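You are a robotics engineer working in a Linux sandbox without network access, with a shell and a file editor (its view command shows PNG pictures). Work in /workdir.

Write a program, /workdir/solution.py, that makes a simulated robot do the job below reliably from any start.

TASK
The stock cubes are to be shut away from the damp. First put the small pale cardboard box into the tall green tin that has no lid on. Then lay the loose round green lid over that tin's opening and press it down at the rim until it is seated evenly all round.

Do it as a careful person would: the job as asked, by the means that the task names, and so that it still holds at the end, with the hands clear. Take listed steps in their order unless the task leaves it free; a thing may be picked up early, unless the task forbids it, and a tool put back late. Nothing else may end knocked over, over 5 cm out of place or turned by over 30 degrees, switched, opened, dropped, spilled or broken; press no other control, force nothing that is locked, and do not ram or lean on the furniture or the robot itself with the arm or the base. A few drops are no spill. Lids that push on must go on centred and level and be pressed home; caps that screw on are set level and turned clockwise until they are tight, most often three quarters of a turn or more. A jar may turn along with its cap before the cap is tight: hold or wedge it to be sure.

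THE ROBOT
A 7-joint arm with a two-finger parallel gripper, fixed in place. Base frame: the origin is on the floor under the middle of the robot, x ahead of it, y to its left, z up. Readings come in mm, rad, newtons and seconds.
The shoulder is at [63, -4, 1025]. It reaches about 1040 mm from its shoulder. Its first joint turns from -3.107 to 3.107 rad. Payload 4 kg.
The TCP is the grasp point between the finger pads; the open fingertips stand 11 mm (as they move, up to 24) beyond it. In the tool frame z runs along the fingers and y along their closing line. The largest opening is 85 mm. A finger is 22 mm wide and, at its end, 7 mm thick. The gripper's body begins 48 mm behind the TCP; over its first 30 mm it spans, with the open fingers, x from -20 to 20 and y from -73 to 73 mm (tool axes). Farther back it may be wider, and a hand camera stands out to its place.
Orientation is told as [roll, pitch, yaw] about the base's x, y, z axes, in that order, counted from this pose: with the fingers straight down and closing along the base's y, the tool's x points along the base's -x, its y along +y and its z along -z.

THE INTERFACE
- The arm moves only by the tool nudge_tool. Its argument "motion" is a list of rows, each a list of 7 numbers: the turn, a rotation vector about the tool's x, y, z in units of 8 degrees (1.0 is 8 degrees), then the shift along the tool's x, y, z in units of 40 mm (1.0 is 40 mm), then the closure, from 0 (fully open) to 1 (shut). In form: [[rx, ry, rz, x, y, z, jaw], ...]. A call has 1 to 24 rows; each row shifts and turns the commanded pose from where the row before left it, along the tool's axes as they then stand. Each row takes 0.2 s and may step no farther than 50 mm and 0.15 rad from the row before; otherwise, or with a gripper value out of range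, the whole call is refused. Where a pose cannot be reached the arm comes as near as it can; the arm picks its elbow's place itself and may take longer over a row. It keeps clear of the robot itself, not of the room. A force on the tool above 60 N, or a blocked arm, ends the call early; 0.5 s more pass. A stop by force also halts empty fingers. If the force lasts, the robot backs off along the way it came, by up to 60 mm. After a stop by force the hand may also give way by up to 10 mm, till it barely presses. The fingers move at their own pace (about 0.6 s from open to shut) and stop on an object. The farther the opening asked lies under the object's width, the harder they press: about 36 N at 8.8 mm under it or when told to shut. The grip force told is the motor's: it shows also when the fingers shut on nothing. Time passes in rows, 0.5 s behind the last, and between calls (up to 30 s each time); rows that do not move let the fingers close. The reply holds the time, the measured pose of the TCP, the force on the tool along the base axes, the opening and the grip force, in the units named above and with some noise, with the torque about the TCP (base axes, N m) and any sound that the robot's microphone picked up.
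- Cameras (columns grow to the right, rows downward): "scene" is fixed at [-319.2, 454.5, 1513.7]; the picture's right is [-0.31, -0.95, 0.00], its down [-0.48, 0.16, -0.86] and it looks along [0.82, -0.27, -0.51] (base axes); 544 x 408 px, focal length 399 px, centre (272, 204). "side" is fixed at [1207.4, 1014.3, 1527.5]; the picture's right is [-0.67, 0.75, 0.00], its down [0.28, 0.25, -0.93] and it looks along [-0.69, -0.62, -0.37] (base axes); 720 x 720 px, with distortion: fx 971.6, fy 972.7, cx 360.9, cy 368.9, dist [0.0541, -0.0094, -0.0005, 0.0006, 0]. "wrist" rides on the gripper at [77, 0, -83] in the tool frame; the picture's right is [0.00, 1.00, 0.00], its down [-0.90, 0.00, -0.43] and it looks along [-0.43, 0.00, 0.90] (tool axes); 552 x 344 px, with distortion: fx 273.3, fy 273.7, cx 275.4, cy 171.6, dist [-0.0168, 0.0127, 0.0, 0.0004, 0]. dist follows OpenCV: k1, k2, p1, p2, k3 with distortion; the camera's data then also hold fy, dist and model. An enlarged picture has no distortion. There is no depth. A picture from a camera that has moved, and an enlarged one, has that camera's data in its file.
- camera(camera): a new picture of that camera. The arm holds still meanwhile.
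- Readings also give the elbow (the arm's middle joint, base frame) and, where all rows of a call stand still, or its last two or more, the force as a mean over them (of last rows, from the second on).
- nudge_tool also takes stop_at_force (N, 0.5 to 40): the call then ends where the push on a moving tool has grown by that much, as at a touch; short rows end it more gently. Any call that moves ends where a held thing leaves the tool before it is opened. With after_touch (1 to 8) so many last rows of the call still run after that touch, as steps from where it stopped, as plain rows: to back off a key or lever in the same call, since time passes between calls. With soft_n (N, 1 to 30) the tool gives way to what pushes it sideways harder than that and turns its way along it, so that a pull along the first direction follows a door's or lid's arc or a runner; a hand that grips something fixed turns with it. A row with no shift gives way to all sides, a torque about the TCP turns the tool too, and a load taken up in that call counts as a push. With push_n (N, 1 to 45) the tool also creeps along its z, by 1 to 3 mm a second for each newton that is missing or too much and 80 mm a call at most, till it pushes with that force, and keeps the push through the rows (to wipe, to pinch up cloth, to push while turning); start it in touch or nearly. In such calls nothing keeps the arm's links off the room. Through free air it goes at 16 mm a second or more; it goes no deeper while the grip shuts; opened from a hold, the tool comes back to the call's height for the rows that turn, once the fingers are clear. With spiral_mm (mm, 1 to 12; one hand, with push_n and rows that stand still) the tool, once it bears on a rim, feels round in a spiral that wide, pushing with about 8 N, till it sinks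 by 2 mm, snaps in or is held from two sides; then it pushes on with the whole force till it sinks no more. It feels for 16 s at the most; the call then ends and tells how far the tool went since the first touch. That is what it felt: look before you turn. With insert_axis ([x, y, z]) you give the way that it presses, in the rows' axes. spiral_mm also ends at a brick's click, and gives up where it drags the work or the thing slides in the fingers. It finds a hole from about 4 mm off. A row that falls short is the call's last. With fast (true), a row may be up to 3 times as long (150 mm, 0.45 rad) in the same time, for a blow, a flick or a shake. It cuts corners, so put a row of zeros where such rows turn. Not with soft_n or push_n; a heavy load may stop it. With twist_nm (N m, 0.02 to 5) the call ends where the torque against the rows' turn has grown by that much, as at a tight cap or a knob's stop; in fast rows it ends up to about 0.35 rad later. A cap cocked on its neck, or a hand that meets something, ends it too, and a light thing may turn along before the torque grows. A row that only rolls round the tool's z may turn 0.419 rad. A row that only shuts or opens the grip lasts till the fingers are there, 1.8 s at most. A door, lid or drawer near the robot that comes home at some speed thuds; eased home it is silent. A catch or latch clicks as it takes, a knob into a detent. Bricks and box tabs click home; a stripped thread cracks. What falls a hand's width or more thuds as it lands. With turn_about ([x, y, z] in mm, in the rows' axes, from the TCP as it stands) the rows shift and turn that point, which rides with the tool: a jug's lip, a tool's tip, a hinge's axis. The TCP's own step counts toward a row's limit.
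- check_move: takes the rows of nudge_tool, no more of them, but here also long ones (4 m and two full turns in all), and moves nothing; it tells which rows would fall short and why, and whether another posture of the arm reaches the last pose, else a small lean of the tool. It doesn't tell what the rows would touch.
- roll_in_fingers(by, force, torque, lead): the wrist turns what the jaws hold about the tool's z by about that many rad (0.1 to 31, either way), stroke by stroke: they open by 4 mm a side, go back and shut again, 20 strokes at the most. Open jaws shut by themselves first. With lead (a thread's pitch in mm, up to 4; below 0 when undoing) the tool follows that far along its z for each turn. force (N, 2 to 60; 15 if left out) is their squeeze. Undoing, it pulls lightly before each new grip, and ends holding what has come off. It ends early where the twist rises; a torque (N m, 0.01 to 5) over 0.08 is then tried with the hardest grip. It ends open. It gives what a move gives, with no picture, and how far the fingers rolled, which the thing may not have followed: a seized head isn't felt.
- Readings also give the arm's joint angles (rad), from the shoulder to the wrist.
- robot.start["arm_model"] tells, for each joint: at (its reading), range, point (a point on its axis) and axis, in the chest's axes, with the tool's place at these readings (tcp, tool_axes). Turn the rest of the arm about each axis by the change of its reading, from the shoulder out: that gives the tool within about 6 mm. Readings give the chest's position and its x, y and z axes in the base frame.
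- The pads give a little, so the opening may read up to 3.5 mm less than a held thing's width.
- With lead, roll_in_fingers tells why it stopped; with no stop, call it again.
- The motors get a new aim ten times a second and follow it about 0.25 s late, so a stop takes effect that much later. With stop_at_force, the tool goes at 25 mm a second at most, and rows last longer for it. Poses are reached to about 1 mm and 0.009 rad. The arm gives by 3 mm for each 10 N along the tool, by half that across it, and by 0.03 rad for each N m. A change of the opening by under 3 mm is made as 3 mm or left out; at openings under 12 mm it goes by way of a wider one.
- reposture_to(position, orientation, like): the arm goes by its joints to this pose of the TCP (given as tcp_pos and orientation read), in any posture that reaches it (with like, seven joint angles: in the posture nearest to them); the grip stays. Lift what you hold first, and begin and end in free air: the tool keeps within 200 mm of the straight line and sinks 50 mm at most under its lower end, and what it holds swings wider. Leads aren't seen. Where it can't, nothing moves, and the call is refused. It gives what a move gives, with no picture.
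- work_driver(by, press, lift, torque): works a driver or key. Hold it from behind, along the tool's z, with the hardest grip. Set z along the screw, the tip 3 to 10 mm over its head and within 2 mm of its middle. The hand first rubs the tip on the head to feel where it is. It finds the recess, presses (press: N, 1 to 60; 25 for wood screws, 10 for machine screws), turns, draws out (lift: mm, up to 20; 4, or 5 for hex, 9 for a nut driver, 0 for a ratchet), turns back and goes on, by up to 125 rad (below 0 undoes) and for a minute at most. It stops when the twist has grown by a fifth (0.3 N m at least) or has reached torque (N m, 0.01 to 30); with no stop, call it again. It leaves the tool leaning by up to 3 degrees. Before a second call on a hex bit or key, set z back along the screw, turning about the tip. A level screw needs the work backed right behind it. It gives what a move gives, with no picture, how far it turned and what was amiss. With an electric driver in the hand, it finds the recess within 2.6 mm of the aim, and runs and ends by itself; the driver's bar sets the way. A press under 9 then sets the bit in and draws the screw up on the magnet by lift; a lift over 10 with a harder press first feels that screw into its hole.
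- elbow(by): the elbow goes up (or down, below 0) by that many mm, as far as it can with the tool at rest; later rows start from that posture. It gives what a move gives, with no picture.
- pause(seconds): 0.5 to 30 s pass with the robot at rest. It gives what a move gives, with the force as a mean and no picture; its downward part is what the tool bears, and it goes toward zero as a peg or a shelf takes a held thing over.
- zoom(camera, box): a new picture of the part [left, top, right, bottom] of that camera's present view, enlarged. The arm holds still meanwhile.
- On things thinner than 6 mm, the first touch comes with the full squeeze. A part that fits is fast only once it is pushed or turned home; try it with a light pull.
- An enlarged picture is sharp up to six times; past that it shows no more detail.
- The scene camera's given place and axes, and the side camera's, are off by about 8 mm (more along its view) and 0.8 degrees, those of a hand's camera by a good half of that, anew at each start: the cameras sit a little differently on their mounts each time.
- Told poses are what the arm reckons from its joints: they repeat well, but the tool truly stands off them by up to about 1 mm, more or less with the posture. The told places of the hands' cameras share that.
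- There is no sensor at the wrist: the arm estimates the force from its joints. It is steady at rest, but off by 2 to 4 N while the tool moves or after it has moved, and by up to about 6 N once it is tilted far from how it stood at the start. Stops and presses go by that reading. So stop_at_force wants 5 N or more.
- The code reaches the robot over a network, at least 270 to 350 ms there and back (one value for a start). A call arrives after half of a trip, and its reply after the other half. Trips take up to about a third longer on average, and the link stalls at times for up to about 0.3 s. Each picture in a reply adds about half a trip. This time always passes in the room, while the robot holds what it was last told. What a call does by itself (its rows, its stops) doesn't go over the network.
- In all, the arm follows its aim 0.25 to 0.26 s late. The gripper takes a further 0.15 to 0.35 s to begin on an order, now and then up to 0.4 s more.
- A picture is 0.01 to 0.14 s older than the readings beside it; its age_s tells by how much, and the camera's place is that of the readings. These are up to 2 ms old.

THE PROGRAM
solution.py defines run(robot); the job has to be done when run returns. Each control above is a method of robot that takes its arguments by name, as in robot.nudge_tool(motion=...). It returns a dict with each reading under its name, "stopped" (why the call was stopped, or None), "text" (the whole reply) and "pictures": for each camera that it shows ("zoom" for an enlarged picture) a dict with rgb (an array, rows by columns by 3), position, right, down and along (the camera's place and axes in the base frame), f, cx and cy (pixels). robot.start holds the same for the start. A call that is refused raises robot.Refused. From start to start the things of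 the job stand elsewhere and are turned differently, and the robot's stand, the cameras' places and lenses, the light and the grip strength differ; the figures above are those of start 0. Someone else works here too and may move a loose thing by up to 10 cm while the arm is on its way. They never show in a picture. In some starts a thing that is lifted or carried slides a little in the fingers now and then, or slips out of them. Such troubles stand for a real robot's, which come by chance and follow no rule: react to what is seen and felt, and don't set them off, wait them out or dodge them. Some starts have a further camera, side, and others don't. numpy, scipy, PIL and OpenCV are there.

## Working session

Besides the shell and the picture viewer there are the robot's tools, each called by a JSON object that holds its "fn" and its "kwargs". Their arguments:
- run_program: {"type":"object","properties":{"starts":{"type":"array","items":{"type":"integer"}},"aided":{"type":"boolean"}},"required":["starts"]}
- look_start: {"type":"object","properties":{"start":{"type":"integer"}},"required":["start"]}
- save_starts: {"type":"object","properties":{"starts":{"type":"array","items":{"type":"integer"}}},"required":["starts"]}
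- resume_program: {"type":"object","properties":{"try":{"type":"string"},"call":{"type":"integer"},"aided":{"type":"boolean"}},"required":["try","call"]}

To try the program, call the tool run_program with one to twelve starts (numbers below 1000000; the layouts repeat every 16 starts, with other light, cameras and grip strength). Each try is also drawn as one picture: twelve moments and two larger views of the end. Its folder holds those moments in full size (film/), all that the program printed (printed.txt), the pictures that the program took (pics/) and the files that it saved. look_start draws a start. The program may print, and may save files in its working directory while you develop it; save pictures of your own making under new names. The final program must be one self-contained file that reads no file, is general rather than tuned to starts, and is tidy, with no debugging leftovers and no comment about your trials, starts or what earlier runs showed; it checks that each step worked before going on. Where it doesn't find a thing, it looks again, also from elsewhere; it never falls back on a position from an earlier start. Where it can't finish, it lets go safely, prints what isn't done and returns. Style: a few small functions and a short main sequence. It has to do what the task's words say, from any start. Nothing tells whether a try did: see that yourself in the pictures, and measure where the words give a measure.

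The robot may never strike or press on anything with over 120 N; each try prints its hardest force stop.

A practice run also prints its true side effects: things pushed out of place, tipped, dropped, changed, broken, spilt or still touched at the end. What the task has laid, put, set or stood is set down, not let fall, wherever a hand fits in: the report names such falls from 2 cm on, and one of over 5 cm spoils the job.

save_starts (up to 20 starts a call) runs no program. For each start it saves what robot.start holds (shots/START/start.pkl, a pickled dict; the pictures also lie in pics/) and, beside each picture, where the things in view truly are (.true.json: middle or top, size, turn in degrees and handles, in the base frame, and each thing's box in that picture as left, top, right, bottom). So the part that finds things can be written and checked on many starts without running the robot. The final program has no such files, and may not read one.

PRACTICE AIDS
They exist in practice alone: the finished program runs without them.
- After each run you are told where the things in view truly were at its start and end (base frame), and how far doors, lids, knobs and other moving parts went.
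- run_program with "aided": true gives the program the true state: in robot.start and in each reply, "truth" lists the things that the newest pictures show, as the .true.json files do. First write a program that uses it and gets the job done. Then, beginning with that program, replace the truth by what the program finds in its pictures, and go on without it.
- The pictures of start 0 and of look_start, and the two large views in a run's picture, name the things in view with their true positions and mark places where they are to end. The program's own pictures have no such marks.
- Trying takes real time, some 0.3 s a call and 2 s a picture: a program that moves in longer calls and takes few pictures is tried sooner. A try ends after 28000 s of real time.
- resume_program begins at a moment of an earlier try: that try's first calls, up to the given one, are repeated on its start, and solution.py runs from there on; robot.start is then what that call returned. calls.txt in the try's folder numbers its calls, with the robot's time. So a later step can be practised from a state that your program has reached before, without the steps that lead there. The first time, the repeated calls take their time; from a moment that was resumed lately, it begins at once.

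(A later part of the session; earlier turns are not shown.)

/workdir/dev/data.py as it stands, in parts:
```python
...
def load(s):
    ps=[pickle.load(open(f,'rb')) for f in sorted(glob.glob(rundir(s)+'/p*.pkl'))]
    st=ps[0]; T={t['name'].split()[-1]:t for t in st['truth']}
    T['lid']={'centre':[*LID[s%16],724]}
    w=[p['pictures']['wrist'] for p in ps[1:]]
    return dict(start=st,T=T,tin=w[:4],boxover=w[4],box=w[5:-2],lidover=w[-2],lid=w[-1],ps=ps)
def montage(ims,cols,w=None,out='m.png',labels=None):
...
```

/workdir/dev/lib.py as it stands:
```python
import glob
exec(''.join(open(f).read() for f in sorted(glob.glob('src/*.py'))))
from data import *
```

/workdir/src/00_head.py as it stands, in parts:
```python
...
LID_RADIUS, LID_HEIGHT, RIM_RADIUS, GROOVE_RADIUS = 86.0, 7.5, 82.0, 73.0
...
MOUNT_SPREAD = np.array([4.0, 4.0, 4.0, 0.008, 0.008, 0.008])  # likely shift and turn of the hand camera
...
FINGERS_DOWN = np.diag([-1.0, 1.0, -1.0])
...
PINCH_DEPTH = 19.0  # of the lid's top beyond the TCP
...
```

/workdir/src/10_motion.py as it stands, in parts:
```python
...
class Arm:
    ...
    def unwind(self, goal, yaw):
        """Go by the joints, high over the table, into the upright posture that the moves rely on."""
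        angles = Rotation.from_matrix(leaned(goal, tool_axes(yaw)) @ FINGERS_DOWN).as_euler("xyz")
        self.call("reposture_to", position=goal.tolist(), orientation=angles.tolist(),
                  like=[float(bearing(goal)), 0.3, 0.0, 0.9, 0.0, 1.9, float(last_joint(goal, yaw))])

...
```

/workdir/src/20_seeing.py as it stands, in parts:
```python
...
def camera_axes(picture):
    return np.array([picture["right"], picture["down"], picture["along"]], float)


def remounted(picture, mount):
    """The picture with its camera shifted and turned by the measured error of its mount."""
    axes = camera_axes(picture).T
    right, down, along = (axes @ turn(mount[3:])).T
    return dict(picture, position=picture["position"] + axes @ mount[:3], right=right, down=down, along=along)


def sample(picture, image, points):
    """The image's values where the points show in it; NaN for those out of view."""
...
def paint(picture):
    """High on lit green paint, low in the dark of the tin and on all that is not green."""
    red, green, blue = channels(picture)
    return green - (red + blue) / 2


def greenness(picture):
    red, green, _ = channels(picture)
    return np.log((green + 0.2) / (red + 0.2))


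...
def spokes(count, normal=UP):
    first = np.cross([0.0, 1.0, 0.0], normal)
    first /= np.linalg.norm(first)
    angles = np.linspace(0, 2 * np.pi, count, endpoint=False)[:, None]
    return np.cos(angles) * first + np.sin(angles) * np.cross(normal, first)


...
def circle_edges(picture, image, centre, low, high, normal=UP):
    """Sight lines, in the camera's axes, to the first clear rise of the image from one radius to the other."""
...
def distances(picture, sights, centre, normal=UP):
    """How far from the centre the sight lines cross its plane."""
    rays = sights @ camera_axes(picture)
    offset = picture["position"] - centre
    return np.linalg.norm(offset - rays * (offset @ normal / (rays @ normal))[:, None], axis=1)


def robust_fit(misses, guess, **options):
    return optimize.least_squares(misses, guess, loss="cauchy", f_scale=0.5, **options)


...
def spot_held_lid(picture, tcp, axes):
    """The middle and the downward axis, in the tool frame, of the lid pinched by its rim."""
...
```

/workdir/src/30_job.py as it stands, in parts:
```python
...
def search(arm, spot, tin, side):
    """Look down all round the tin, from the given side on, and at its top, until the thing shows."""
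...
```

View /workdir/runs/061_start40/film.png

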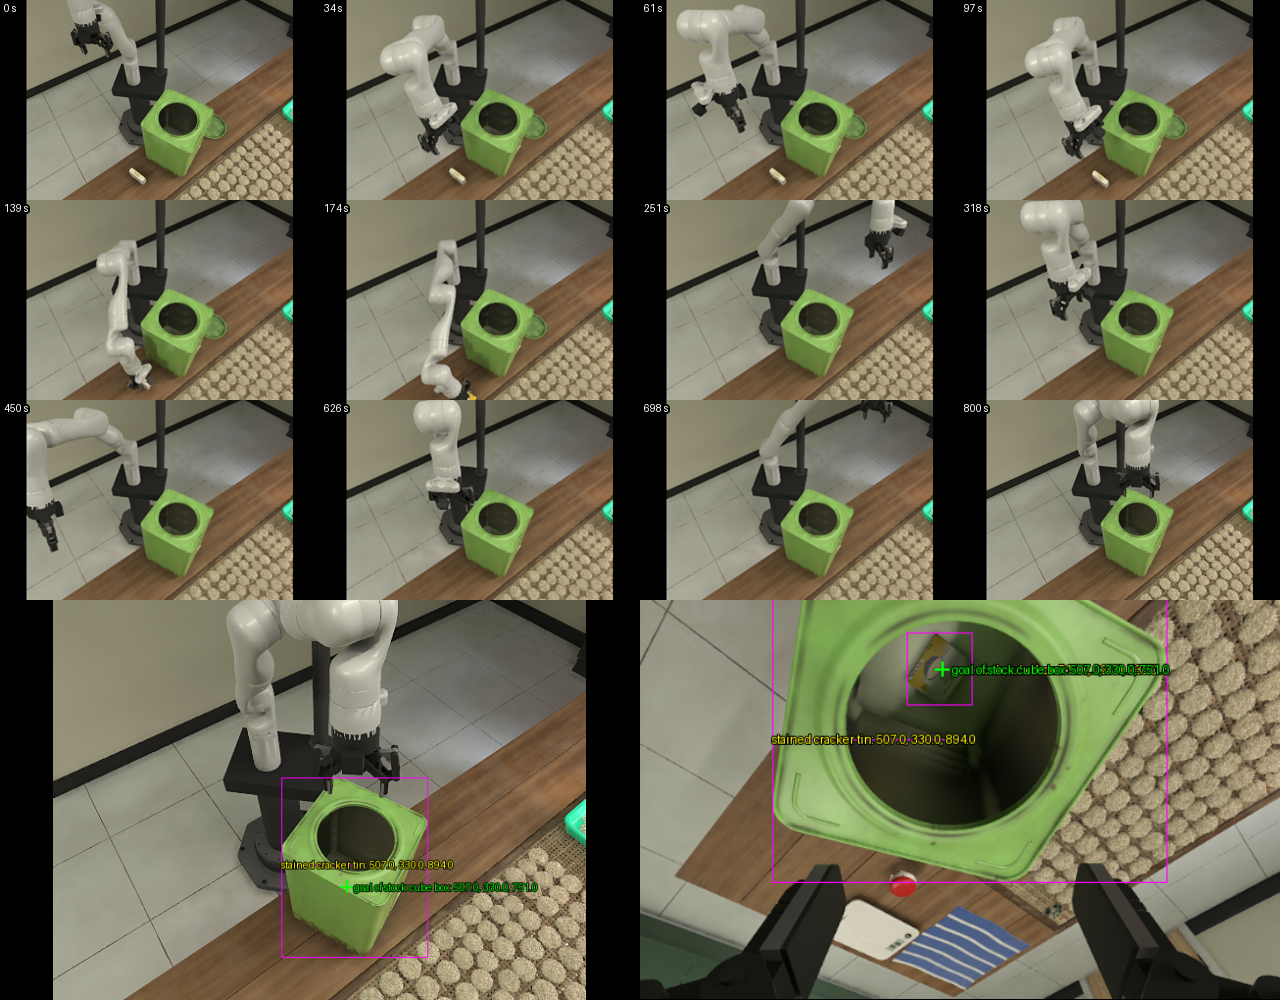

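```bash
cd /workdir && awk '/take_lid\/take\/grip/{f=1} f{print} /TROUBLE/{n++; if(n==1){c=NR}} c&&NR>c+18{exit}' runs/061_start47/log.txt | grep -v "poise/move" | sed 's/persist\///; s/nudge //; s/J \[[^]]*\]//; s/shut_tin\///; s/, .insert_axis[^]]*\]//; s/(.box[^)]*), //' | cut -c1-200
```

```text
48 94.2 lay_lid/take_lid/take/grip {'motion': 5} [229.2, 458.6, 745.7] [0.005, 0.002, -0.348] F [-2.2, -0.6, 1.2] gap 9.9 31.6   
49 95.4 lay_lid/take_lid/move {'motion': 2} [228.9, 459.1, 771.2] [0.002, 0.002, -0.348] F [-1.3, -1.2, -0.4] gap 9.6 31.9   
50 99.5 lay_lid/take_lid/move {'motion': 16} [209.7, 476.3, 1167.2] [0.0, 0.0, -0.347] F [-1.8, -2.5, -2.1] gap 9.3 32.1   
51 lay_lid/put_on/look camera {'camera': 'wrist'}  [('tin', [465.0, 342.0, 894.0], -30.0, 0), ('lid', [231.0, 551.0, 1127.0], 139.0, 14)]
   # held [13.2 -1.4 -1.3] [-1.9  0.2] 51 63 [ 234.5  550.1 1128.4] [-0.06 -0.22 -0.97]
52 104.0 lay_lid/put_on/find_tin/aim/travel/move {'motion': 13} [472.8, 323.5, 1193.3] [0.052, 0.003, -0.878] F [-0.7, -1.5, -1.2] gap 8.7 31.5   
53 lay_lid/put_on/find_tin/look camera {'camera': 'wrist'}  [('tin', [465.0, 342.0, 894.0], -30.0, 0), ('lid', [529.0, 379.0, 1154.0], 111.0, 13)]
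   # tin 0.07 [ 461.7   351.52 1068.  ]
   # tin fit [466.46 343.15] 68 69
   # outline 0.05 [ 4. -4.  0.]
54 106.5 lay_lid/put_on/move {'motion': 5} [402.8, 286.6, 1128.0] [0.23, 0.024, -0.868] F [-0.1, 1.0, -0.2] gap 8.4 31.7   
55 107.5 lay_lid/put_on/move {'motion': 1} [403.7, 287.3, 1106.8] [0.23, 0.024, -0.868] F [0.1, 0.3, -0.7] gap 8.4 31.9   
56 110.9 lay_lid/put_on/touch {'motion': 14, 'stop_at_force': 6} [404.0, 286.0, 1093.2] [0.229, 0.017, -0.86] F [0.5, -0.2, 1.4] gap 8.4 31.6  stopped in row 13: the force on the tool changed by as mu
   # laid True [ 0.62 -0.67  5.21]
57 112.9 lay_lid/put_on/release/grip {'motion': 5} [404.2, 286.4, 1094.4] [0.23, 0.017, -0.86] F [0.9, 1.0, 3.5] gap 20.1 0.0   
58 113.9 lay_lid/put_on/move {'motion': 1} [403.8, 286.2, 1122.3] [0.229, 0.017, -0.86] F [-0.5, -0.7, -0.6] gap 20.1 0.1   
59 116.3 lay_lid/look_down/grip {'motion': 5} [403.5, 286.0, 1122.5] [0.229, 0.017, -0.86] F [-0.4, -0.9, -0.4] gap 84.9 0.1   
60 117.5 lay_lid/look_down/aim/travel/rise/move {'motion': 2} [404.2, 285.7, 1168.9] [0.23, 0.017, -0.86] F [-1.7, -1.0, -0.4] gap 84.9 0.1   
61 119.0 lay_lid/look_down/aim/travel/move {'motion': 3} [454.7, 322.8, 1236.6] [0.134, 0.003, -0.871] F [-1.7, -0.6, 2.1] gap 84.9 0.0   
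62 lay_lid/look_down/look camera {'camera': 'wrist'}  [('tin', [465.0, 342.0, 894.0], -31.0, 0), ('lid', [463.0, 347.0, 1069.0], 113.0, 3)]
   # outline 0.23 [0. 2. 0.]
   # laid lid 0.13 0.17 [-3.  6.  0.]
63 122.4 lay_lid/grip {'motion': 5} [454.6, 322.6, 1236.3] [0.127, 0.005, -0.871] F [-1.0, -0.6, 1.5] gap 0.0 26.0   
67 129.8 lay_lid/feel/touch {'motion': 17, 'stop_at_force': 6} [463.5, 348.2, 1090.2] [0.002, 0.0, -0.866] F [-1.5, -0.8, 3.0] gap 0.0 25.9  stopped in row 14: the force on the tool changed by as much
68 132.2 lay_lid/feel/push {'motion': 8, 'push_n': 6} [463.4, 348.5, 1090.0] [0.005, 0.001, -0.864] F [-1.5, -1.3, 6.9] gap 0.0 21.6   
69 133.6 lay_lid/drag {'motion': 3, 'push_n': 8} [464.1, 346.5, 1089.8] [0.002, 0.005, -0.86] F [-3.2, 1.8, 7.4] gap 0.0 22.4   
70 135.3 lay_lid/back_off {'motion': 4} [465.2, 344.7, 1133.8] [-0.002, -0.003, -0.861] F [-1.2, 0.5, 1.7] gap 0.0 25.7   
71 138.0 lay_lid/look_down/grip {'motion': 5} [465.3, 344.7, 1133.6] [-0.002, -0.003, -0.861] F [-1.0, 0.8, 1.6] gap 85.2 0.1   
72 139.0 lay_lid/look_down/aim/travel/rise/move {'motion': 1} [466.0, 344.6, 1168.1] [0.0, -0.003, -0.861] F [-0.1, 0.8, 0.7] gap 85.2 0.1   
73 140.2 lay_lid/look_down/aim/travel/move {'motion': 2} [454.2, 322.8, 1237.1] [0.129, 0.002, -0.868] F [-0.8, -0.4, -0.4] gap 85.2 0.0   
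74 lay_lid/look_down/look camera {'camera': 'wrist'}  [('tin', [465.0, 342.0, 894.0], -30.0, 0), ('lid', [464.0, 346.0, 1069.0], 113.0, 3)]
   # outline 0.22 [0. 2. 0.]
   # laid lid 0.13 0.17 [-1.5  4.5  0. ]
75 143.2 seat_lid/grip {'motion': 5} [454.1, 322.9, 1237.2] [0.129, 0.0, -0.868] F [-1.5, -0.5, 0.4] gap 0.0 22.9   
79 153.7 seat_lid/feel/touch {'motion': 18, 'stop_at_force': 6} [437.1, 451.6, 1091.4] [-0.005, 0.004, -2.883] F [-0.9, -1.1, -0.5] gap 0.0 23.0  stopped in row 15: the force on the tool changed by as
80 156.1 seat_lid/feel/push {'motion': 8, 'push_n': 6} [437.3, 451.4, 1091.4] [0.0, 0.007, -2.883] F [-0.6, -0.9, 5.9] gap 0.0 21.9   
85 166.4 seat_lid/feel/touch {'motion': 18, 'stop_at_force': 6} [358.7, 314.1, 1091.5] [0.002, 0.002, -1.313] F [-2.0, -1.5, 1.7] gap 0.0 23.7  stopped in row 13: the force on the tool changed by as m
86 168.8 seat_lid/feel/push {'motion': 8, 'push_n': 6} [358.7, 314.2, 1091.4] [0.003, 0.002, -1.313] F [-2.3, -1.9, 6.9] gap 0.0 21.5   
90 178.4 seat_lid/feel/touch {'motion': 18, 'stop_at_force': 6} [495.0, 234.6, 1091.6] [0.002, 0.004, -2.876] F [-0.4, -1.3, 1.6] gap 0.0 22.3  stopped in row 15: the force on the tool changed by as m
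91 180.8 seat_lid/feel/push {'motion': 8, 'push_n': 6} [495.0, 234.6, 1091.5] [0.0, 0.007, -2.876] F [-0.4, -1.4, 5.7] gap 0.0 21.9   
96 191.5 seat_lid/feel/touch {'motion': 18, 'stop_at_force': 6} [571.2, 370.7, 1092.1] [0.107, 0.044, -1.311] F [0.2, -0.1, 0.2] gap 0.0 23.5  stopped in row 15: the force on the tool changed by as mu
97 193.9 seat_lid/feel/push {'motion': 8, 'push_n': 6} [571.5, 370.9, 1091.9] [0.105, 0.044, -1.311] F [0.1, 0.1, 6.0] gap 0.0 23.3   
   # plate [-0.68 -0.64 -0.58 -1.16]
102 203.9 seat_lid/press_rim {'motion': 11} [452.0, 398.3, 1092.1] [-0.007, 0.005, -2.878] F [-1.6, -1.2, 10.7] gap 0.0 22.0   
103 205.1 seat_lid/press_rim/drag {'motion': 2, 'push_n': 8} [452.1, 397.8, 1092.2] [-0.011, 0.004, -2.877] F [-2.2, 2.2, 8.2] gap 0.0 21.1   
   # dragged 0.87
104 207.5 seat_lid/press_rim/push {'motion': 8, 'push_n': 20} [451.9, 397.0, 1091.8] [-0.018, 0.01, -2.876] F [-2.3, 2.8, 19.3] gap 0.0 21.8   
105 209.9 seat_lid/press_rim/push {'motion': 8, 'push_n': 45} [451.7, 396.6, 1091.6] [-0.03, 0.021, -2.876] F [-3.8, 1.0, 45.4] gap 0.0 21.5   
   # force [-3.8, 1.0, 45.4]
106 212.4 seat_lid/press_rim/push {'motion': 8, 'push_n': 5} [452.2, 396.3, 1091.8] [-0.007, 0.002, -2.876] F [-2.7, 0.8, 4.7] gap 0.0 21.7   
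107 214.0 seat_lid/press_rim/back_off {'motion': 4} [453.0, 394.9, 1136.4] [-0.007, 0.002, -2.876] F [-1.7, 0.4, 0.3] gap 0.0 22.7   
   # pressed 0.79 0.52
111 222.6 seat_lid/press_rim {'motion': 10} [411.4, 328.5, 1090.0] [0.002, 0.005, -1.311] F [-3.2, -2.2, 6.5] gap 0.0 21.9   
112 223.8 seat_lid/press_rim/drag {'motion': 2, 'push_n': 8} [413.1, 329.4, 1089.9] [-0.002, 0.005, -1.309] F [-6.6, -3.2, 8.1] gap 0.0 22.0   
   # dragged -1.54
113 226.2 seat_lid/press_rim/push {'motion': 8, 'push_n': 20} [413.2, 329.3, 1089.5] [0.005, 0.014, -1.308] F [-7.9, -4.2, 20.6] gap 0.0 21.8   
114 228.6 seat_lid/press_rim/push {'motion': 8, 'push_n': 45} [413.1, 329.0, 1089.2] [0.021, 0.026, -1.306] F [-9.7, -8.6, 45.8] gap 0.0 22.2   
   # force [-9.7, -8.6, 45.8]
115 231.1 seat_lid/press_rim/push {'motion': 8, 'push_n': 5} [414.3, 330.3, 1089.9] [-0.002, 0.003, -1.309] F [-4.5, -3.2, 5.4] gap 0.0 22.0   
116 232.7 seat_lid/press_rim/back_off {'motion': 4} [415.4, 330.4, 1135.0] [-0.002, 0.002, -1.311] F [-2.6, -0.2, 1.0] gap 0.0 22.7   
   # pressed -1.44 -1.51
120 241.5 seat_lid/press_rim {'motion': 11} [481.1, 289.0, 1086.2] [0.007, 0.0, -2.876] F [-2.3, -1.3, 1.4] gap 0.0 22.9   
121 243.9 seat_lid/press_rim/push {'motion': 8, 'push_n': 20} [481.3, 292.9, 1052.9] [-0.002, 0.008, -2.873] F [-0.8, 5.4, 6.5] gap 0.0 21.4   
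   # TROUBLE the lid is not where it was seen
122 246.7 let_go/release/grip {'motion': 5} [481.1, 292.8, 1053.2] [-0.002, 0.01, -2.873] F [-2.1, 0.2, 0.3] gap 12.0 0.1   
123 248.1 let_go/rise/move {'motion': 3} [481.8, 289.8, 1163.7] [0.007, 0.005, -2.882] F [-1.5, 0.1, 0.8] gap 12.0 0.1   
124 249.2 let_go/rise/move {'motion': 1} [481.6, 292.9, 1167.7] [-0.002, 0.009, -2.873] F [-0.8, 0.4, 0.4] gap 12.0 0.0   
125 252.1 lay_lid/look_down/grip {'motion': 5} [481.1, 293.0, 1168.4] [-0.002, 0.01, -2.873] F [-0.9, 0.8, 1.2] gap 85.2 0.1   
126 256.7 lay_lid/look_down/aim/travel/move {'motion': 19} [455.4, 320.9, 1237.3] [0.131, 0.003, -0.869] F [-1.1, -1.1, -1.3] gap 85.2 0.2   
127 lay_lid/look_down/look camera {'camera': 'wrist'}  [('tin', [465.0, 342.0, 894.0], -31.0, 0), ('lid', [466.0, 350.0, 1074.0], 120.0, 47)]
   # outline 0.24 [0. 4. 0.]
   # laid lid 0.05 0.15 [88.5 10.5  0. ]
128 259.9 lay_lid/grip {'motion': 5} [455.5, 320.9, 1237.3] [0.131, 0.004, -0.873] F [-1.0, -0.9, -1.3] gap 0.0 23.4   
133 272.3 lay_lid/feel/touch {'motion': 18, 'stop_at_force': 6} [553.9, 350.8, 1098.1] [-0.04, 0.0, 2.192] F [-1.2, -0.3, 2.2] gap 0.0 23.2  stopped in row 10: the force on the tool changed by as much
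134 274.7 lay_lid/feel/push {'motion': 8, 'push_n': 6} [554.6, 350.8, 1097.6] [-0.046, 0.0, 2.192] F [-0.9, -0.3, 5.6] gap 0.0 23.5   
135 280.3 lay_lid/drag {'motion': 24, 'push_n': 8} [510.8, 346.0, 1089.9] [-0.047, 0.002, 2.187] F [4.8, -0.1, 7.8] gap 0.0 21.6   
136 285.1 lay_lid/drag {'motion': 20, 'push_n': 8} [470.9, 342.9, 1089.6] [-0.047, 0.002, 2.185] F [4.0, -1.6, 8.2] gap 0.0 22.3   
137 286.7 lay_lid/back_off {'motion': 4} [466.8, 342.2, 1132.6] [-0.037, -0.002, 2.194] F [-0.6, -0.5, 0.8] gap 0.0 23.4   
138 289.3 lay_lid/look_down/grip {'motion': 5} [466.6, 342.5, 1132.8] [-0.037, -0.002, 2.196] F [-0.5, -0.6, 0.8] gap 85.2 0.1   
```

View /workdir/runs/061_start47/film.png

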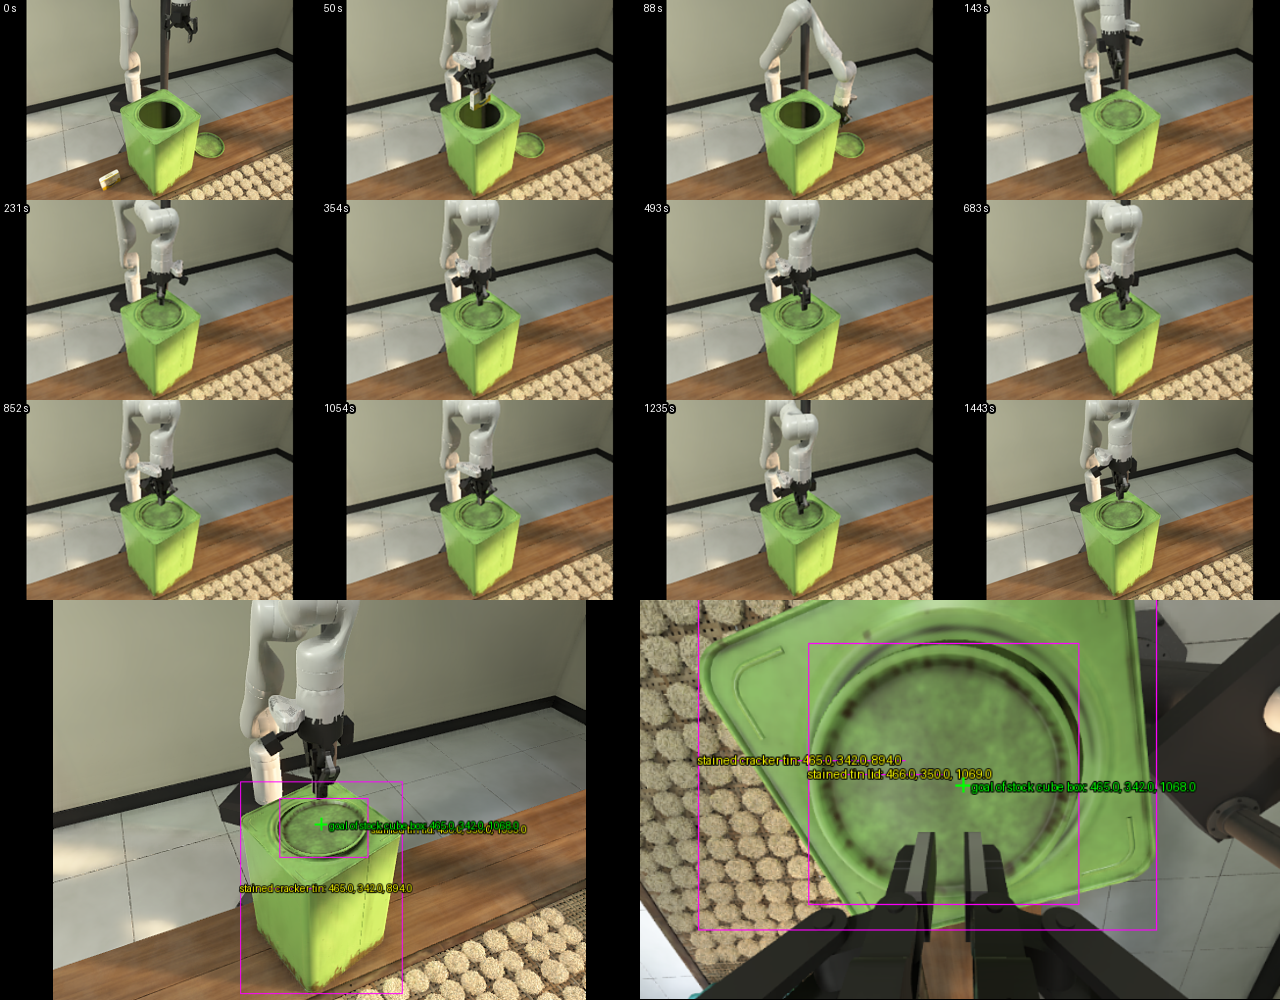

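```bash
cd /workdir && cat > dev/held.py <<'E'
import sys; sys.path.insert(0,'dev')
from lib import *
import re
def note(*a): pass
def cases(pats):
    for d in sorted(sum((glob.glob(f'runs/{p}_start*') for p in pats),[])):
        txt=open(d+'/log.txt').read(); m=re.search(r'# cal \[([^\]]*)\]',txt)
        if not m: continue
        mount=np.array(m.group(1).split(),float)[2:]*MOUNT_SPREAD
        for f in sorted(glob.glob(d+'/p*.pkl')):
            l=pickle.load(open(f,'rb')); w=l.get('where','')
            t=[t for t in l.get('truth',[]) if t['name'].endswith('lid')]
            if 'put_on' in w and t and 'wrist' in l['pictures']:
                axes=Rotation.from_euler('xyz',l['orientation']).as_matrix()@FINGERS_DOWN
                yield f,w,remounted(l['pictures']['wrist'],mount),np.array(l['tcp_pos']),axes,t[0]
if __name__=='__main__':
    ims=[]
    for f,w,p,tcp,axes,t in cases(sys.argv[1:]):
        true=axes.T@(np.array(t['centre'])-tcp)
        if 'find_tin' in w: print('      over tin: true',true.round(1)); ims.append(p['rgb']); continue
        m,n=spot_held_lid(p,tcp,axes); ims.append(p['rgb'])
        print(f[5:],'true',true.round(1),'err',(m+3.75*n-true).round(1),'tilt',t['tilt'],np.degrees(np.arccos((axes@n)[2]*-1)).round(1))
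    montage(ims[-8:],2)
E
python dev/held.py 051 061
```

```text
Traceback (most recent call last):
  File "/workdir/dev/held.py", line 21, in <module>
    m,n=spot_held_lid(p,tcp,axes); ims.append(p['rgb'])
        ~~~~~~~~~~~~~^^^^^^^^^^^^
  File "<string>", line 485, in spot_held_lid
NameError: name 'note' is not defined. Did you mean: 'None'?
```

View /workdir/m.png

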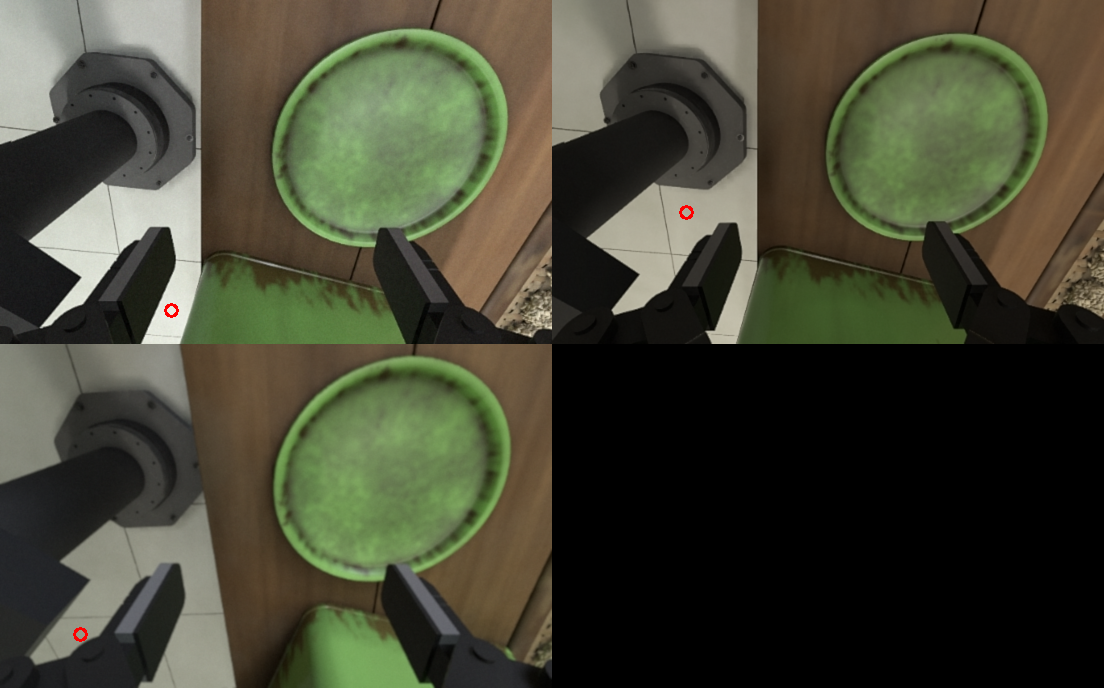

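```bash
cd /workdir && echo "def note(*a): pass" >> dev/lib.py && python dev/held.py 051 061
```

```text
051_start32/p108.pkl true [ 1.1 79.9 29.8] err [-1.7  0.9  3.2] tilt 5 4.6
      over tin: true [ 1.9 77.9 29.9]
051_start33/p127.pkl true [ 1.3 80.6 28.2] err [-0.1  1.8  0.7] tilt 3 3.6
      over tin: true [ 1.8 80.4 27.8]
051_start34/p064.pkl true [ 6.8 79.6 32.4] err [-33.4  -5.2   1.1] tilt 7 12.4
      over tin: true [ 7.2 79.9 34.1]
051_start35/p053.pkl true [ 2.5 80.  32.5] err [-0.4  1.7  0.1] tilt 8 7.2
051_start36/p058.pkl true [ 9.1 79.7 30.4] err [1.2 1.4 0. ] tilt 5 5.2
      over tin: true [ 8.6 79.1 30.2]
051_start37/p056.pkl true [ 3.7 79.8 34. ] err [-0.6  0.7 -2.4] tilt 8 6.7
      over tin: true [ 4.6 78.5 38.5]
051_start38/p053.pkl true [ 0.5 79.9 33.6] err [-1.1  0.6  0.4] tilt 8 6.8
      over tin: true [ 0.6 79.6 33.9]
051_start39/p055.pkl true [-9.7 79.  35.1] err [-1.7  1.   1.2] tilt 8 8.3
      over tin: true [-9.7 77.9 36. ]
061_start41/p053.pkl true [ 4.3 77.6 34.2] err [-0.4  2.2  2.7] tilt 10 10.0
      over tin: true [ 3.2 78.2 35.5]
061_start42/p054.pkl true [ 2.3 79.7 30.3] err [1.4 2.3 0.9] tilt 5 5.3
      over tin: true [ 2.3 80.1 30.2]
061_start43/p071.pkl true [ 0.9 77.9 38. ] err [-1.6 -0.3  2.8] tilt 12 12.0
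      over tin: true [ 1.7 77.  38.5]
061_start44/p110.pkl true [ 9.2 75.3 43.6] err [-1.7  2.1  2.2] tilt 16 16.0
      over tin: true [ 9.4 72.8 49.1]
061_start45/p053.pkl true [ 9.6 79.3 29. ] err [0.4 0.6 0.2] tilt 4 4.4
      over tin: true [11.  77.9 32. ]
061_start46/p053.pkl true [ 0.6 78.4 38.3] err [-0.5  0.   1.7] tilt 12 11.9
      over tin: true [-0.  78.2 38.6]
061_start47/p051.pkl true [ 5.4 77.5 40.2] err [-3.7 -0.5  2.3] tilt 14 13.3
      over tin: true [ 6.7 76.5 43.4]
```

View /workdir/m.png

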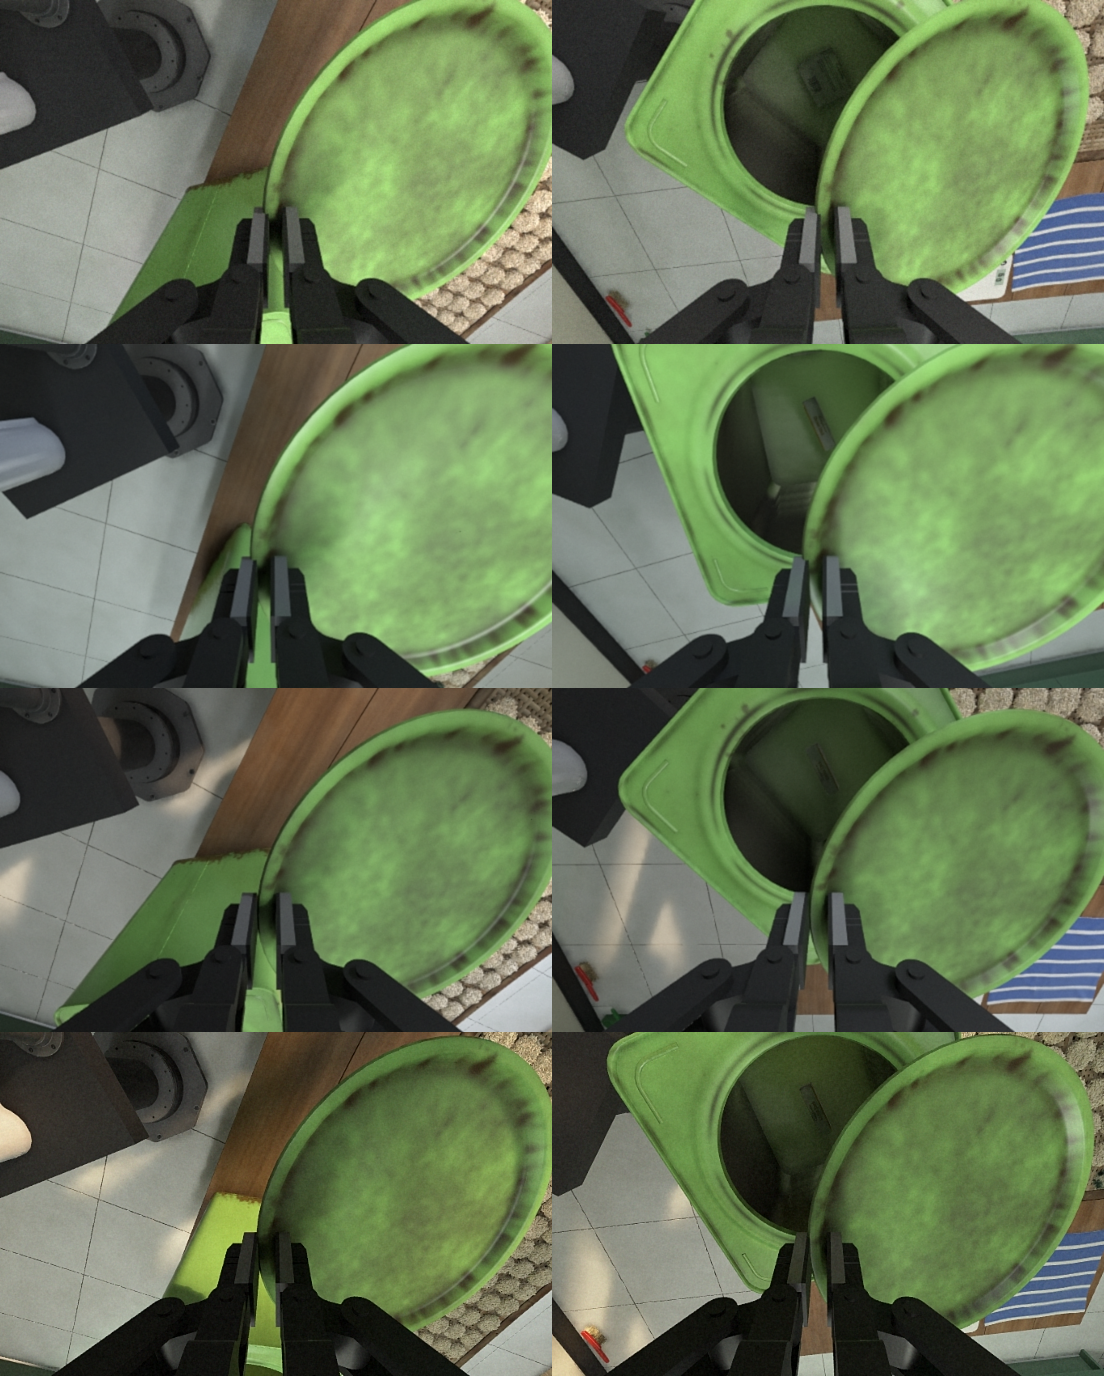

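```bash
cd /workdir && cat > /tmp/b.py <<'E'
import sys; sys.path.insert(0,'dev')
from lib import *
for d in sorted(glob.glob('runs/051_*')+glob.glob('runs/061_*')):
    for f in sorted(glob.glob(d+'/p*.pkl')):
        l=pickle.load(open(f,'rb')); w=l.get('where','')
        t=[t for t in l.get('truth',[]) if t['name'].endswith('box')]
        if 'stow_box/find_tin' in w and t:
            axes=Rotation.from_euler('xyz',l['orientation']).as_matrix()@FINGERS_DOWN
            print(f[5:],(axes.T@(np.array(t[0]['centre'])-l['tcp_pos'])).round(0),t[0]['tilt'],end=' ; ')
E
python /tmp/b.py
cat > dev/held2.py <<'E'
import sys; sys.path.insert(0,'dev')
from held import *
def fit_held(picture, tcp, axes, feature, lower, prior, R=LID_RADIUS):
    def pose(x):
        lid = Rotation.from_euler("zyx", x[..., :3]).as_matrix()
        return np.array([0, -4, PINCH_DEPTH]) + x[..., 2:] * [0, 1, 1] + LID_RADIUS * lid[..., 1], lid

    def misses(x):
        middle, lid = pose(x)
        ds = [distances(picture, sights, middle + z * lid[:, 2], lid[:, 2]) for z in (0, lower)]
        return np.r_[2 * (np.minimum(*ds) - R), np.repeat(x[3:] / prior, 8)]

    right, down, along = camera_axes(picture) @ axes
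    picture = dict(picture, position=(picture["position"] - tcp) @ axes, right=right, down=down, along=along)
    image = feature(picture)
    guesses = np.array(list(product(np.arange(-0.3, 0.31, 0.03), np.arange(-0.2, 0.21, 0.04), np.arange(-0.1, 0.6, 0.03), [0], [0])))
    middles, lids = pose(guesses)
    circles = lids @ spokes(48).T
    floor, groove, rim, outside = (sample(picture, image, middles[:, None] + r * circles.transpose(0, 2, 1)) for r in (63, 73, 82, 90))
    x = guesses[np.argmax(np.clip(np.nan_to_num([rim - outside, floor - groove]), -0.15, 0.15).sum((0, 2)))]
    for span in (7, 4):
        middle, lid = pose(x)
        sights = circle_edges(picture, image, middle, LID_RADIUS + span, LID_RADIUS - span, lid[:, 2])
        fit = robust_fit(misses, x, x_scale=[0.01, 0.01, 0.01, 1, 1]); x = fit.x
    return *pose(x), np.sum(np.abs(fit.fun[:-16]) < 1), len(sights), x
if __name__=='__main__':
  np.set_printoptions(suppress=True,linewidth=200)
  C=list(cases(sys.argv[1:]))
  for feature in (greenness,paint):
    for lower in (0,4):
      for prior in (4,1.5):
        for over in (0,1):
            E=[];Q=[]
            for f,w,p,tcp,axes,t in C:
                if ('find_tin' in w)!=over: continue
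                m,lid,a,b,x=fit_held(p,tcp,axes,feature,lower,prior)
                E.append(m+3*lid[:,2]-axes.T@(np.array(t['centre'])-tcp)); Q.append((a,a/b))
            E=np.array(E); print(feature.__name__,lower,prior,'over' if over else 'lift',len(E),'mean',E.mean(0).round(1),'sd',E.std(0).round(1),'max',np.abs(E[:,:2]).max(0).round(1),np.min(Q,0).round(2))
E
echo; time python dev/held2.py 032 051 061
```

```text
051_start32/p030.pkl [-6. -0. 20.] 2 ; 051_start33/p100.pkl [-0. -1. 21.] 0 ; 051_start34/p037.pkl [-4. -1. 22.] 3 ; 051_start35/p026.pkl [ 2. -0. 21.] 14 ; 051_start36/p028.pkl [-2. -0. 22.] 0 ; 051_start37/p029.pkl [-5. -1. 25.] 2 ; 051_start38/p027.pkl [-4. -0. 22.] 0 ; 051_start39/p029.pkl [-3.  0. 22.] 1 ; 061_start40/p078.pkl [ 2. -0. 14.] 86 ; 061_start41/p027.pkl [-3.  1. 21.] 7 ; 061_start42/p029.pkl [-3.  0. 20.] 3 ; 061_start43/p028.pkl [-7.  0. 26.] 10 ; 061_start44/p066.pkl [-1.  1. 15.] 101 ; 061_start45/p028.pkl [-3.  0. 27.] 2 ; 061_start46/p027.pkl [-2.  0. 21.] 5 ; 061_start47/p026.pkl [-6.  0. 25.] 4 ; 
greenness 0 4 lift 15 mean [0.3 0.5 0.7] sd [4.3 1.4 2.1] max [15.7  3.7] [20.    0.36]
greenness 0 4 over 14 mean [0.1 0.1 1.5] sd [2.7 1.6 2.2] max [7.4 4.8] [24.    0.33]
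greenness 0 1.5 lift 15 mean [0.  0.6 1.5] sd [3.2 1.  4. ] max [11.2  2.4] [16.    0.33]
greenness 0 1.5 over 14 mean [0.2 0.3 1.2] sd [2.7 1.6 2.1] max [7.6 4.8] [20.    0.33]
greenness 4 4 lift 15 mean [0.2 1.2 1.7] sd [4.4 1.2 2.4] max [16.   3.7] [18.    0.35]
greenness 4 4 over 14 mean [-0.4  0.8  0.8] sd [2.7 1.9 1.8] max [7.7 4.5] [19.    0.26]
greenness 4 1.5 lift 15 mean [-0.1  0.9  3.3] sd [4.  1.7 5.3] max [14.   4.6] [16.   0.4]
greenness 4 1.5 over 14 mean [-0.5  0.8  1.2] sd [2.3 1.3 2.1] max [6.1 3.5] [20.    0.28]
paint 0 4 lift 15 mean [-0.7  0.9  2.9] sd [1.4 0.9 4. ] max [3.8 2.6] [20.    0.47]
paint 0 4 over 14 mean [-0.5  0.5  3.4] sd [1.8 2.3 6.7] max [4.  6.6] [11.   0.2]
paint 0 1.5 lift 15 mean [-0.9  1.1  2. ] sd [1.2 1.1 4.7] max [3.7 3.8] [16.    0.46]
paint 0 1.5 over 14 mean [-0.7  0.7  3.5] sd [1.6 1.7 6.5] max [3.9 4. ] [14.    0.26]
paint 4 4 lift 15 mean [-1.   1.8  3.9] sd [1.3 1.2 3.7] max [4.  4.1] [20.    0.56]
paint 4 4 over 14 mean [-1.1  1.4  3.2] sd [1.4 1.9 5.8] max [4.1 5.1] [19.    0.45]
paint 4 1.5 lift 15 mean [-0.9  1.3  4.3] sd [1.3 1.3 2.7] max [4.  4.3] [14.    0.42]
paint 4 1.5 over 14 mean [-1.4  1.9  1.1] sd [1.3 1.4 3.4] max [4.2 5.2] [19.   0.5]
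real	0m59.396s
user	0m50.793s
sys	0m8.002s
```

```bash
cd /workdir && cat > /tmp/u.py <<'E'
import sys; sys.path.insert(0,'dev')
from held import *
ims=[];lab=[]
for f,w,p,tcp,axes,t in cases(['051','061']):
    if 'find_tin' not in w: continue
    c=axes.T@(np.array(t['centre'])-tcp); a=np.arcsin((c[2]-23)/82); n=np.array([0,-np.sin(a),np.cos(a)])
    mid=tcp+axes@(c-3*n); nn=axes@n
    d=(axes@spokes(300,n).T).T; r=np.linspace(100,55,90)
    pts=mid+d[None]*r[:,None,None]
    rgb=np.dstack([sample(p,p['rgb'][...,k].astype(float),pts) for k in range(3)]); rgb=np.nan_to_num(rgb)
    g=np.nan_to_num(sample(p,greenness(p),pts))*300+100; q=np.nan_to_num(sample(p,paint(p),pts))*300+50
    im=np.hstack([rgb,np.dstack([g]*3),np.dstack([q]*3)]); im[28,::6]=[255,0,0]; ims.append(im); lab.append(f[9:16])
montage(ims,1,w=1200,labels=lab)
E
python /tmp/u.py
```

```text
(no output)
```

View /workdir/m.png

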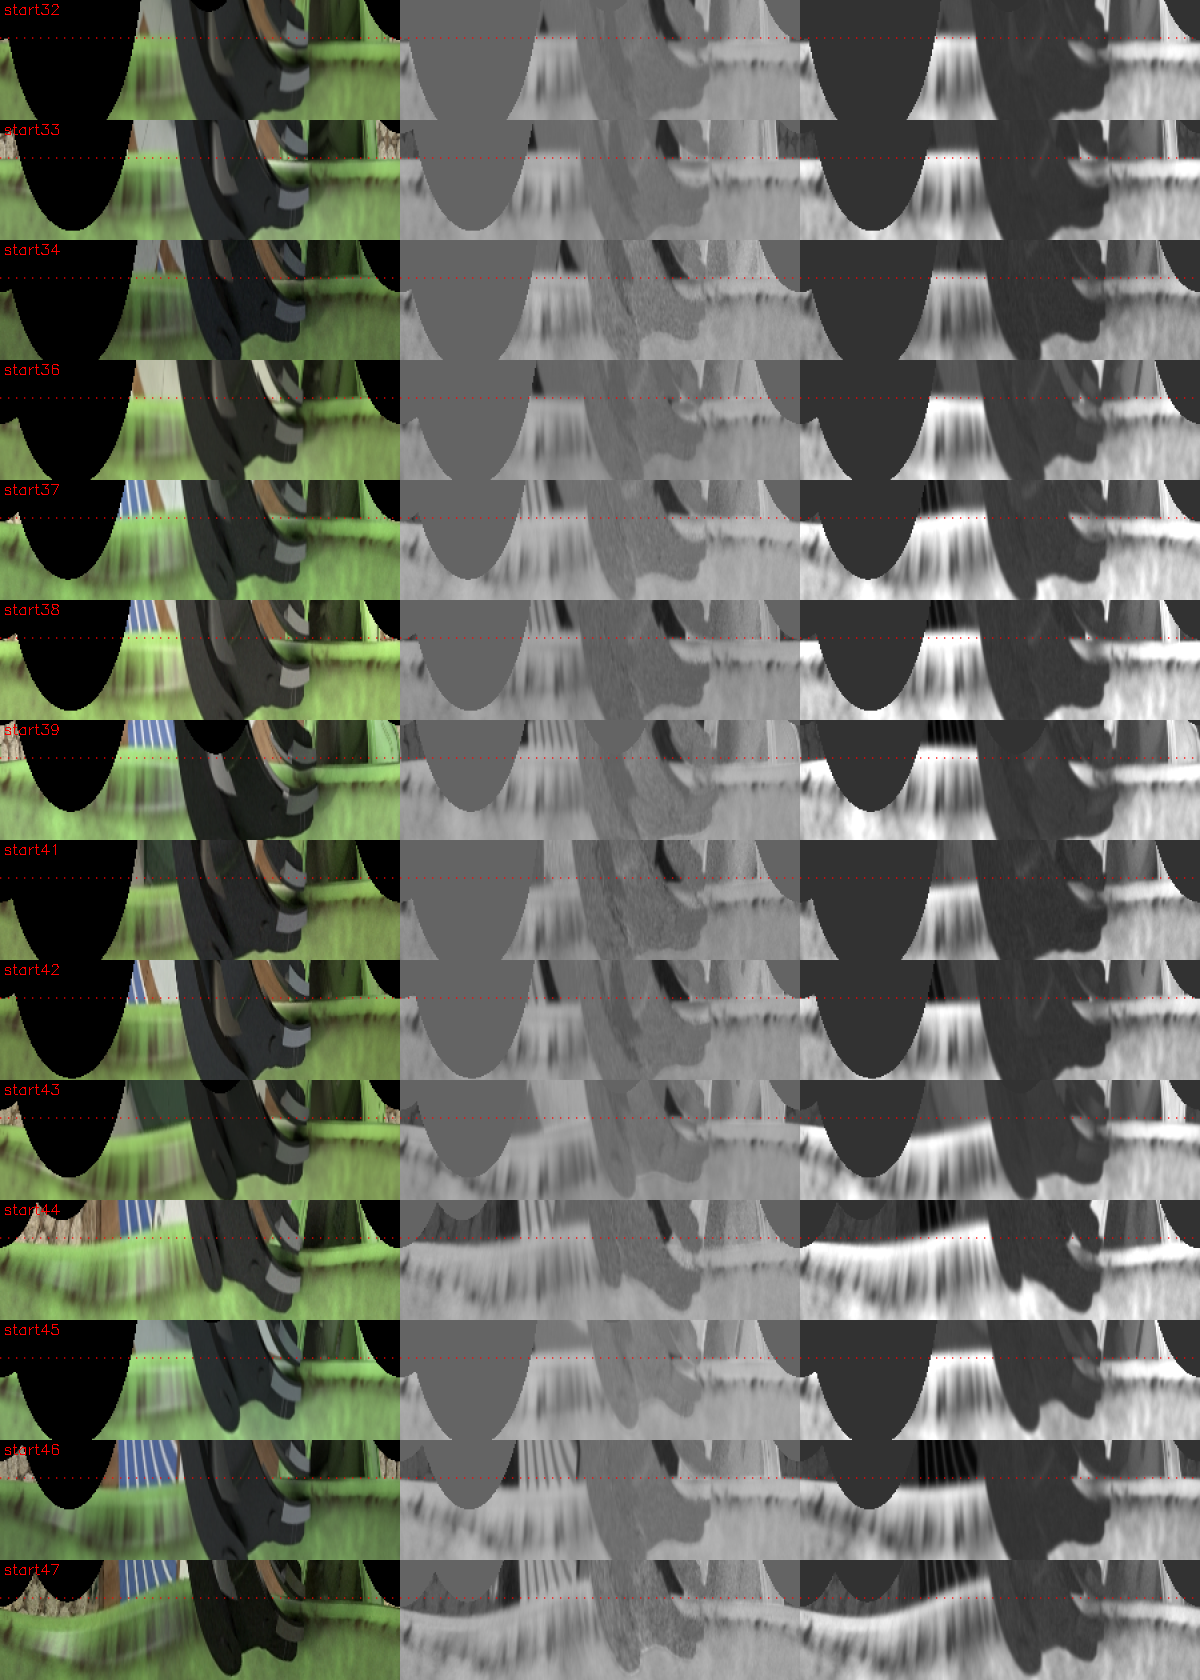

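```bash
cd /workdir && python - <<'E'
s=open('dev/held2.py').read()
s=s.replace("floor, groove, rim, outside = (","rim, outside = (").replace("(63, 73, 82, 90)","(83, 89)")
s=s.replace("np.clip(np.nan_to_num([rim - outside, floor - groove]), -0.15, 0.15).sum((0, 2))","np.clip(np.nan_to_num(rim - outside), -0.2, 0.2).sum(1)")
s=s.replace("np.arange(-0.2, 0.21, 0.04)","np.arange(-0.12, 0.13, 0.04)").replace("np.arange(-0.3, 0.31, 0.03)","np.arange(-0.24, 0.25, 0.03)")
s=s.replace("for feature in (greenness,paint):","for feature in (paint,):").replace("for prior in (4,1.5):","for prior in (4,1.5,.7):")
s=s.replace("np.repeat(x[3:] / prior, 8)]","np.repeat(x[3:] / prior, 8), np.repeat(x[1] / ROLL, 8)]").replace("fit.fun[:-16]","fit.fun[:-24]").replace("if __name__","ROLL=float(os.environ.get('ROLL',100))\nif __name__")
s=s.replace("[0, -4, PINCH_DEPTH]","[0, -5, PINCH_DEPTH]")
open('dev/held2.py','w').write(s)
E
(ROLL=100 python dev/held2.py 051 061 > /tmp/a.txt &  ROLL=0.04 python dev/held2.py 051 061 > /tmp/b.txt; wait); cat /tmp/a.txt; echo; cat /tmp/b.txt
```

```text
paint 0 4 lift 15 mean [-0.6  0.5  2.5] sd [1.6 2.5 6.7] max [3.7 7.8] [19.    0.46]
paint 0 4 over 14 mean [-0.8  1.1  1.1] sd [1.5 0.9 1.5] max [4.  3.5] [26.   0.5]
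paint 0 1.5 lift 15 mean [-0.6  0.3  2.3] sd [1.6 2.5 7.2] max [3.7 7.8] [14.    0.33]
paint 0 1.5 over 14 mean [-0.9  1.1  0.9] sd [1.5 1.1 1.4] max [4.  3.9] [23.    0.44]
paint 0 0.7 lift 15 mean [-0.9 -0.3  2.8] sd [1.4 2.  6.7] max [3.7 7.7] [13.    0.31]
paint 0 0.7 over 14 mean [-1.   0.9  0.8] sd [1.3 1.1 1.4] max [4.  3.9] [23.    0.45]
paint 4 4 lift 15 mean [-0.9  1.4  3.6] sd [1.5 2.3 6.3] max [4.  6.1] [17.   0.4]
paint 4 4 over 14 mean [-1.5  2.   0.4] sd [1.2 1.2 1.8] max [4.  5.1] [27.   0.6]
paint 4 1.5 lift 15 mean [-1.3  0.7  3.3] sd [1.4 2.3 6.5] max [4.1 7.1] [15.    0.37]
paint 4 1.5 over 14 mean [-1.6  2.   0.5] sd [1.2 1.3 1.4] max [4.1 5.2] [28.    0.62]
paint 4 0.7 lift 15 mean [-1.7 -0.1  2.9] sd [1.5 2.  6.6] max [4.2 7.2] [14.    0.39]
paint 4 0.7 over 14 mean [-1.6  1.4  0.9] sd [1.  1.3 1.3] max [4.1 5.3] [17.    0.36]

paint 0 4 lift 15 mean [-0.9  0.6  2.3] sd [1.8 1.5 5.3] max [4.3 4.2] [19.    0.58]
paint 0 4 over 14 mean [-0.9  1.2  0.6] sd [1.6 1.  1. ] max [4.  3.1] [28.    0.61]
paint 0 1.5 lift 15 mean [-0.9  0.4  1.9] sd [1.7 1.3 4.7] max [3.8 3.4] [15.    0.45]
paint 0 1.5 over 14 mean [-1.   1.3  0.7] sd [1.5 1.1 1. ] max [4.  3.7] [25.    0.56]
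paint 0 0.7 lift 15 mean [-1.2 -0.   1.9] sd [1.6 1.3 5.3] max [4.4 4.5] [15.    0.42]
paint 0 0.7 over 14 mean [-1.1  1.   0.4] sd [1.3 1.  1.1] max [4.  3.9] [24.    0.51]
paint 4 4 lift 15 mean [-1.2  1.6  3. ] sd [1.3 2.2 6.6] max [4.1 5.9] [18.    0.43]
paint 4 4 over 14 mean [-1.5  2.   0.8] sd [1.2 1.1 1.1] max [4.1 5.2] [27.   0.6]
paint 4 1.5 lift 15 mean [-1.6  0.7  3.2] sd [1.1 2.4 6.6] max [4.1 7.1] [11.    0.29]
paint 4 1.5 over 14 mean [-1.5  1.9  0.7] sd [1.2 1.2 1.1] max [4.1 5.2] [28.    0.62]
paint 4 0.7 lift 15 mean [-1.8  0.2  2.7] sd [1.3 2.2 6.6] max [4.3 7.2] [13.    0.33]
paint 4 0.7 over 14 mean [-1.5  1.5  0.9] sd [1.1 1.3 1.3] max [4.2 5.2] [17.    0.35]
```

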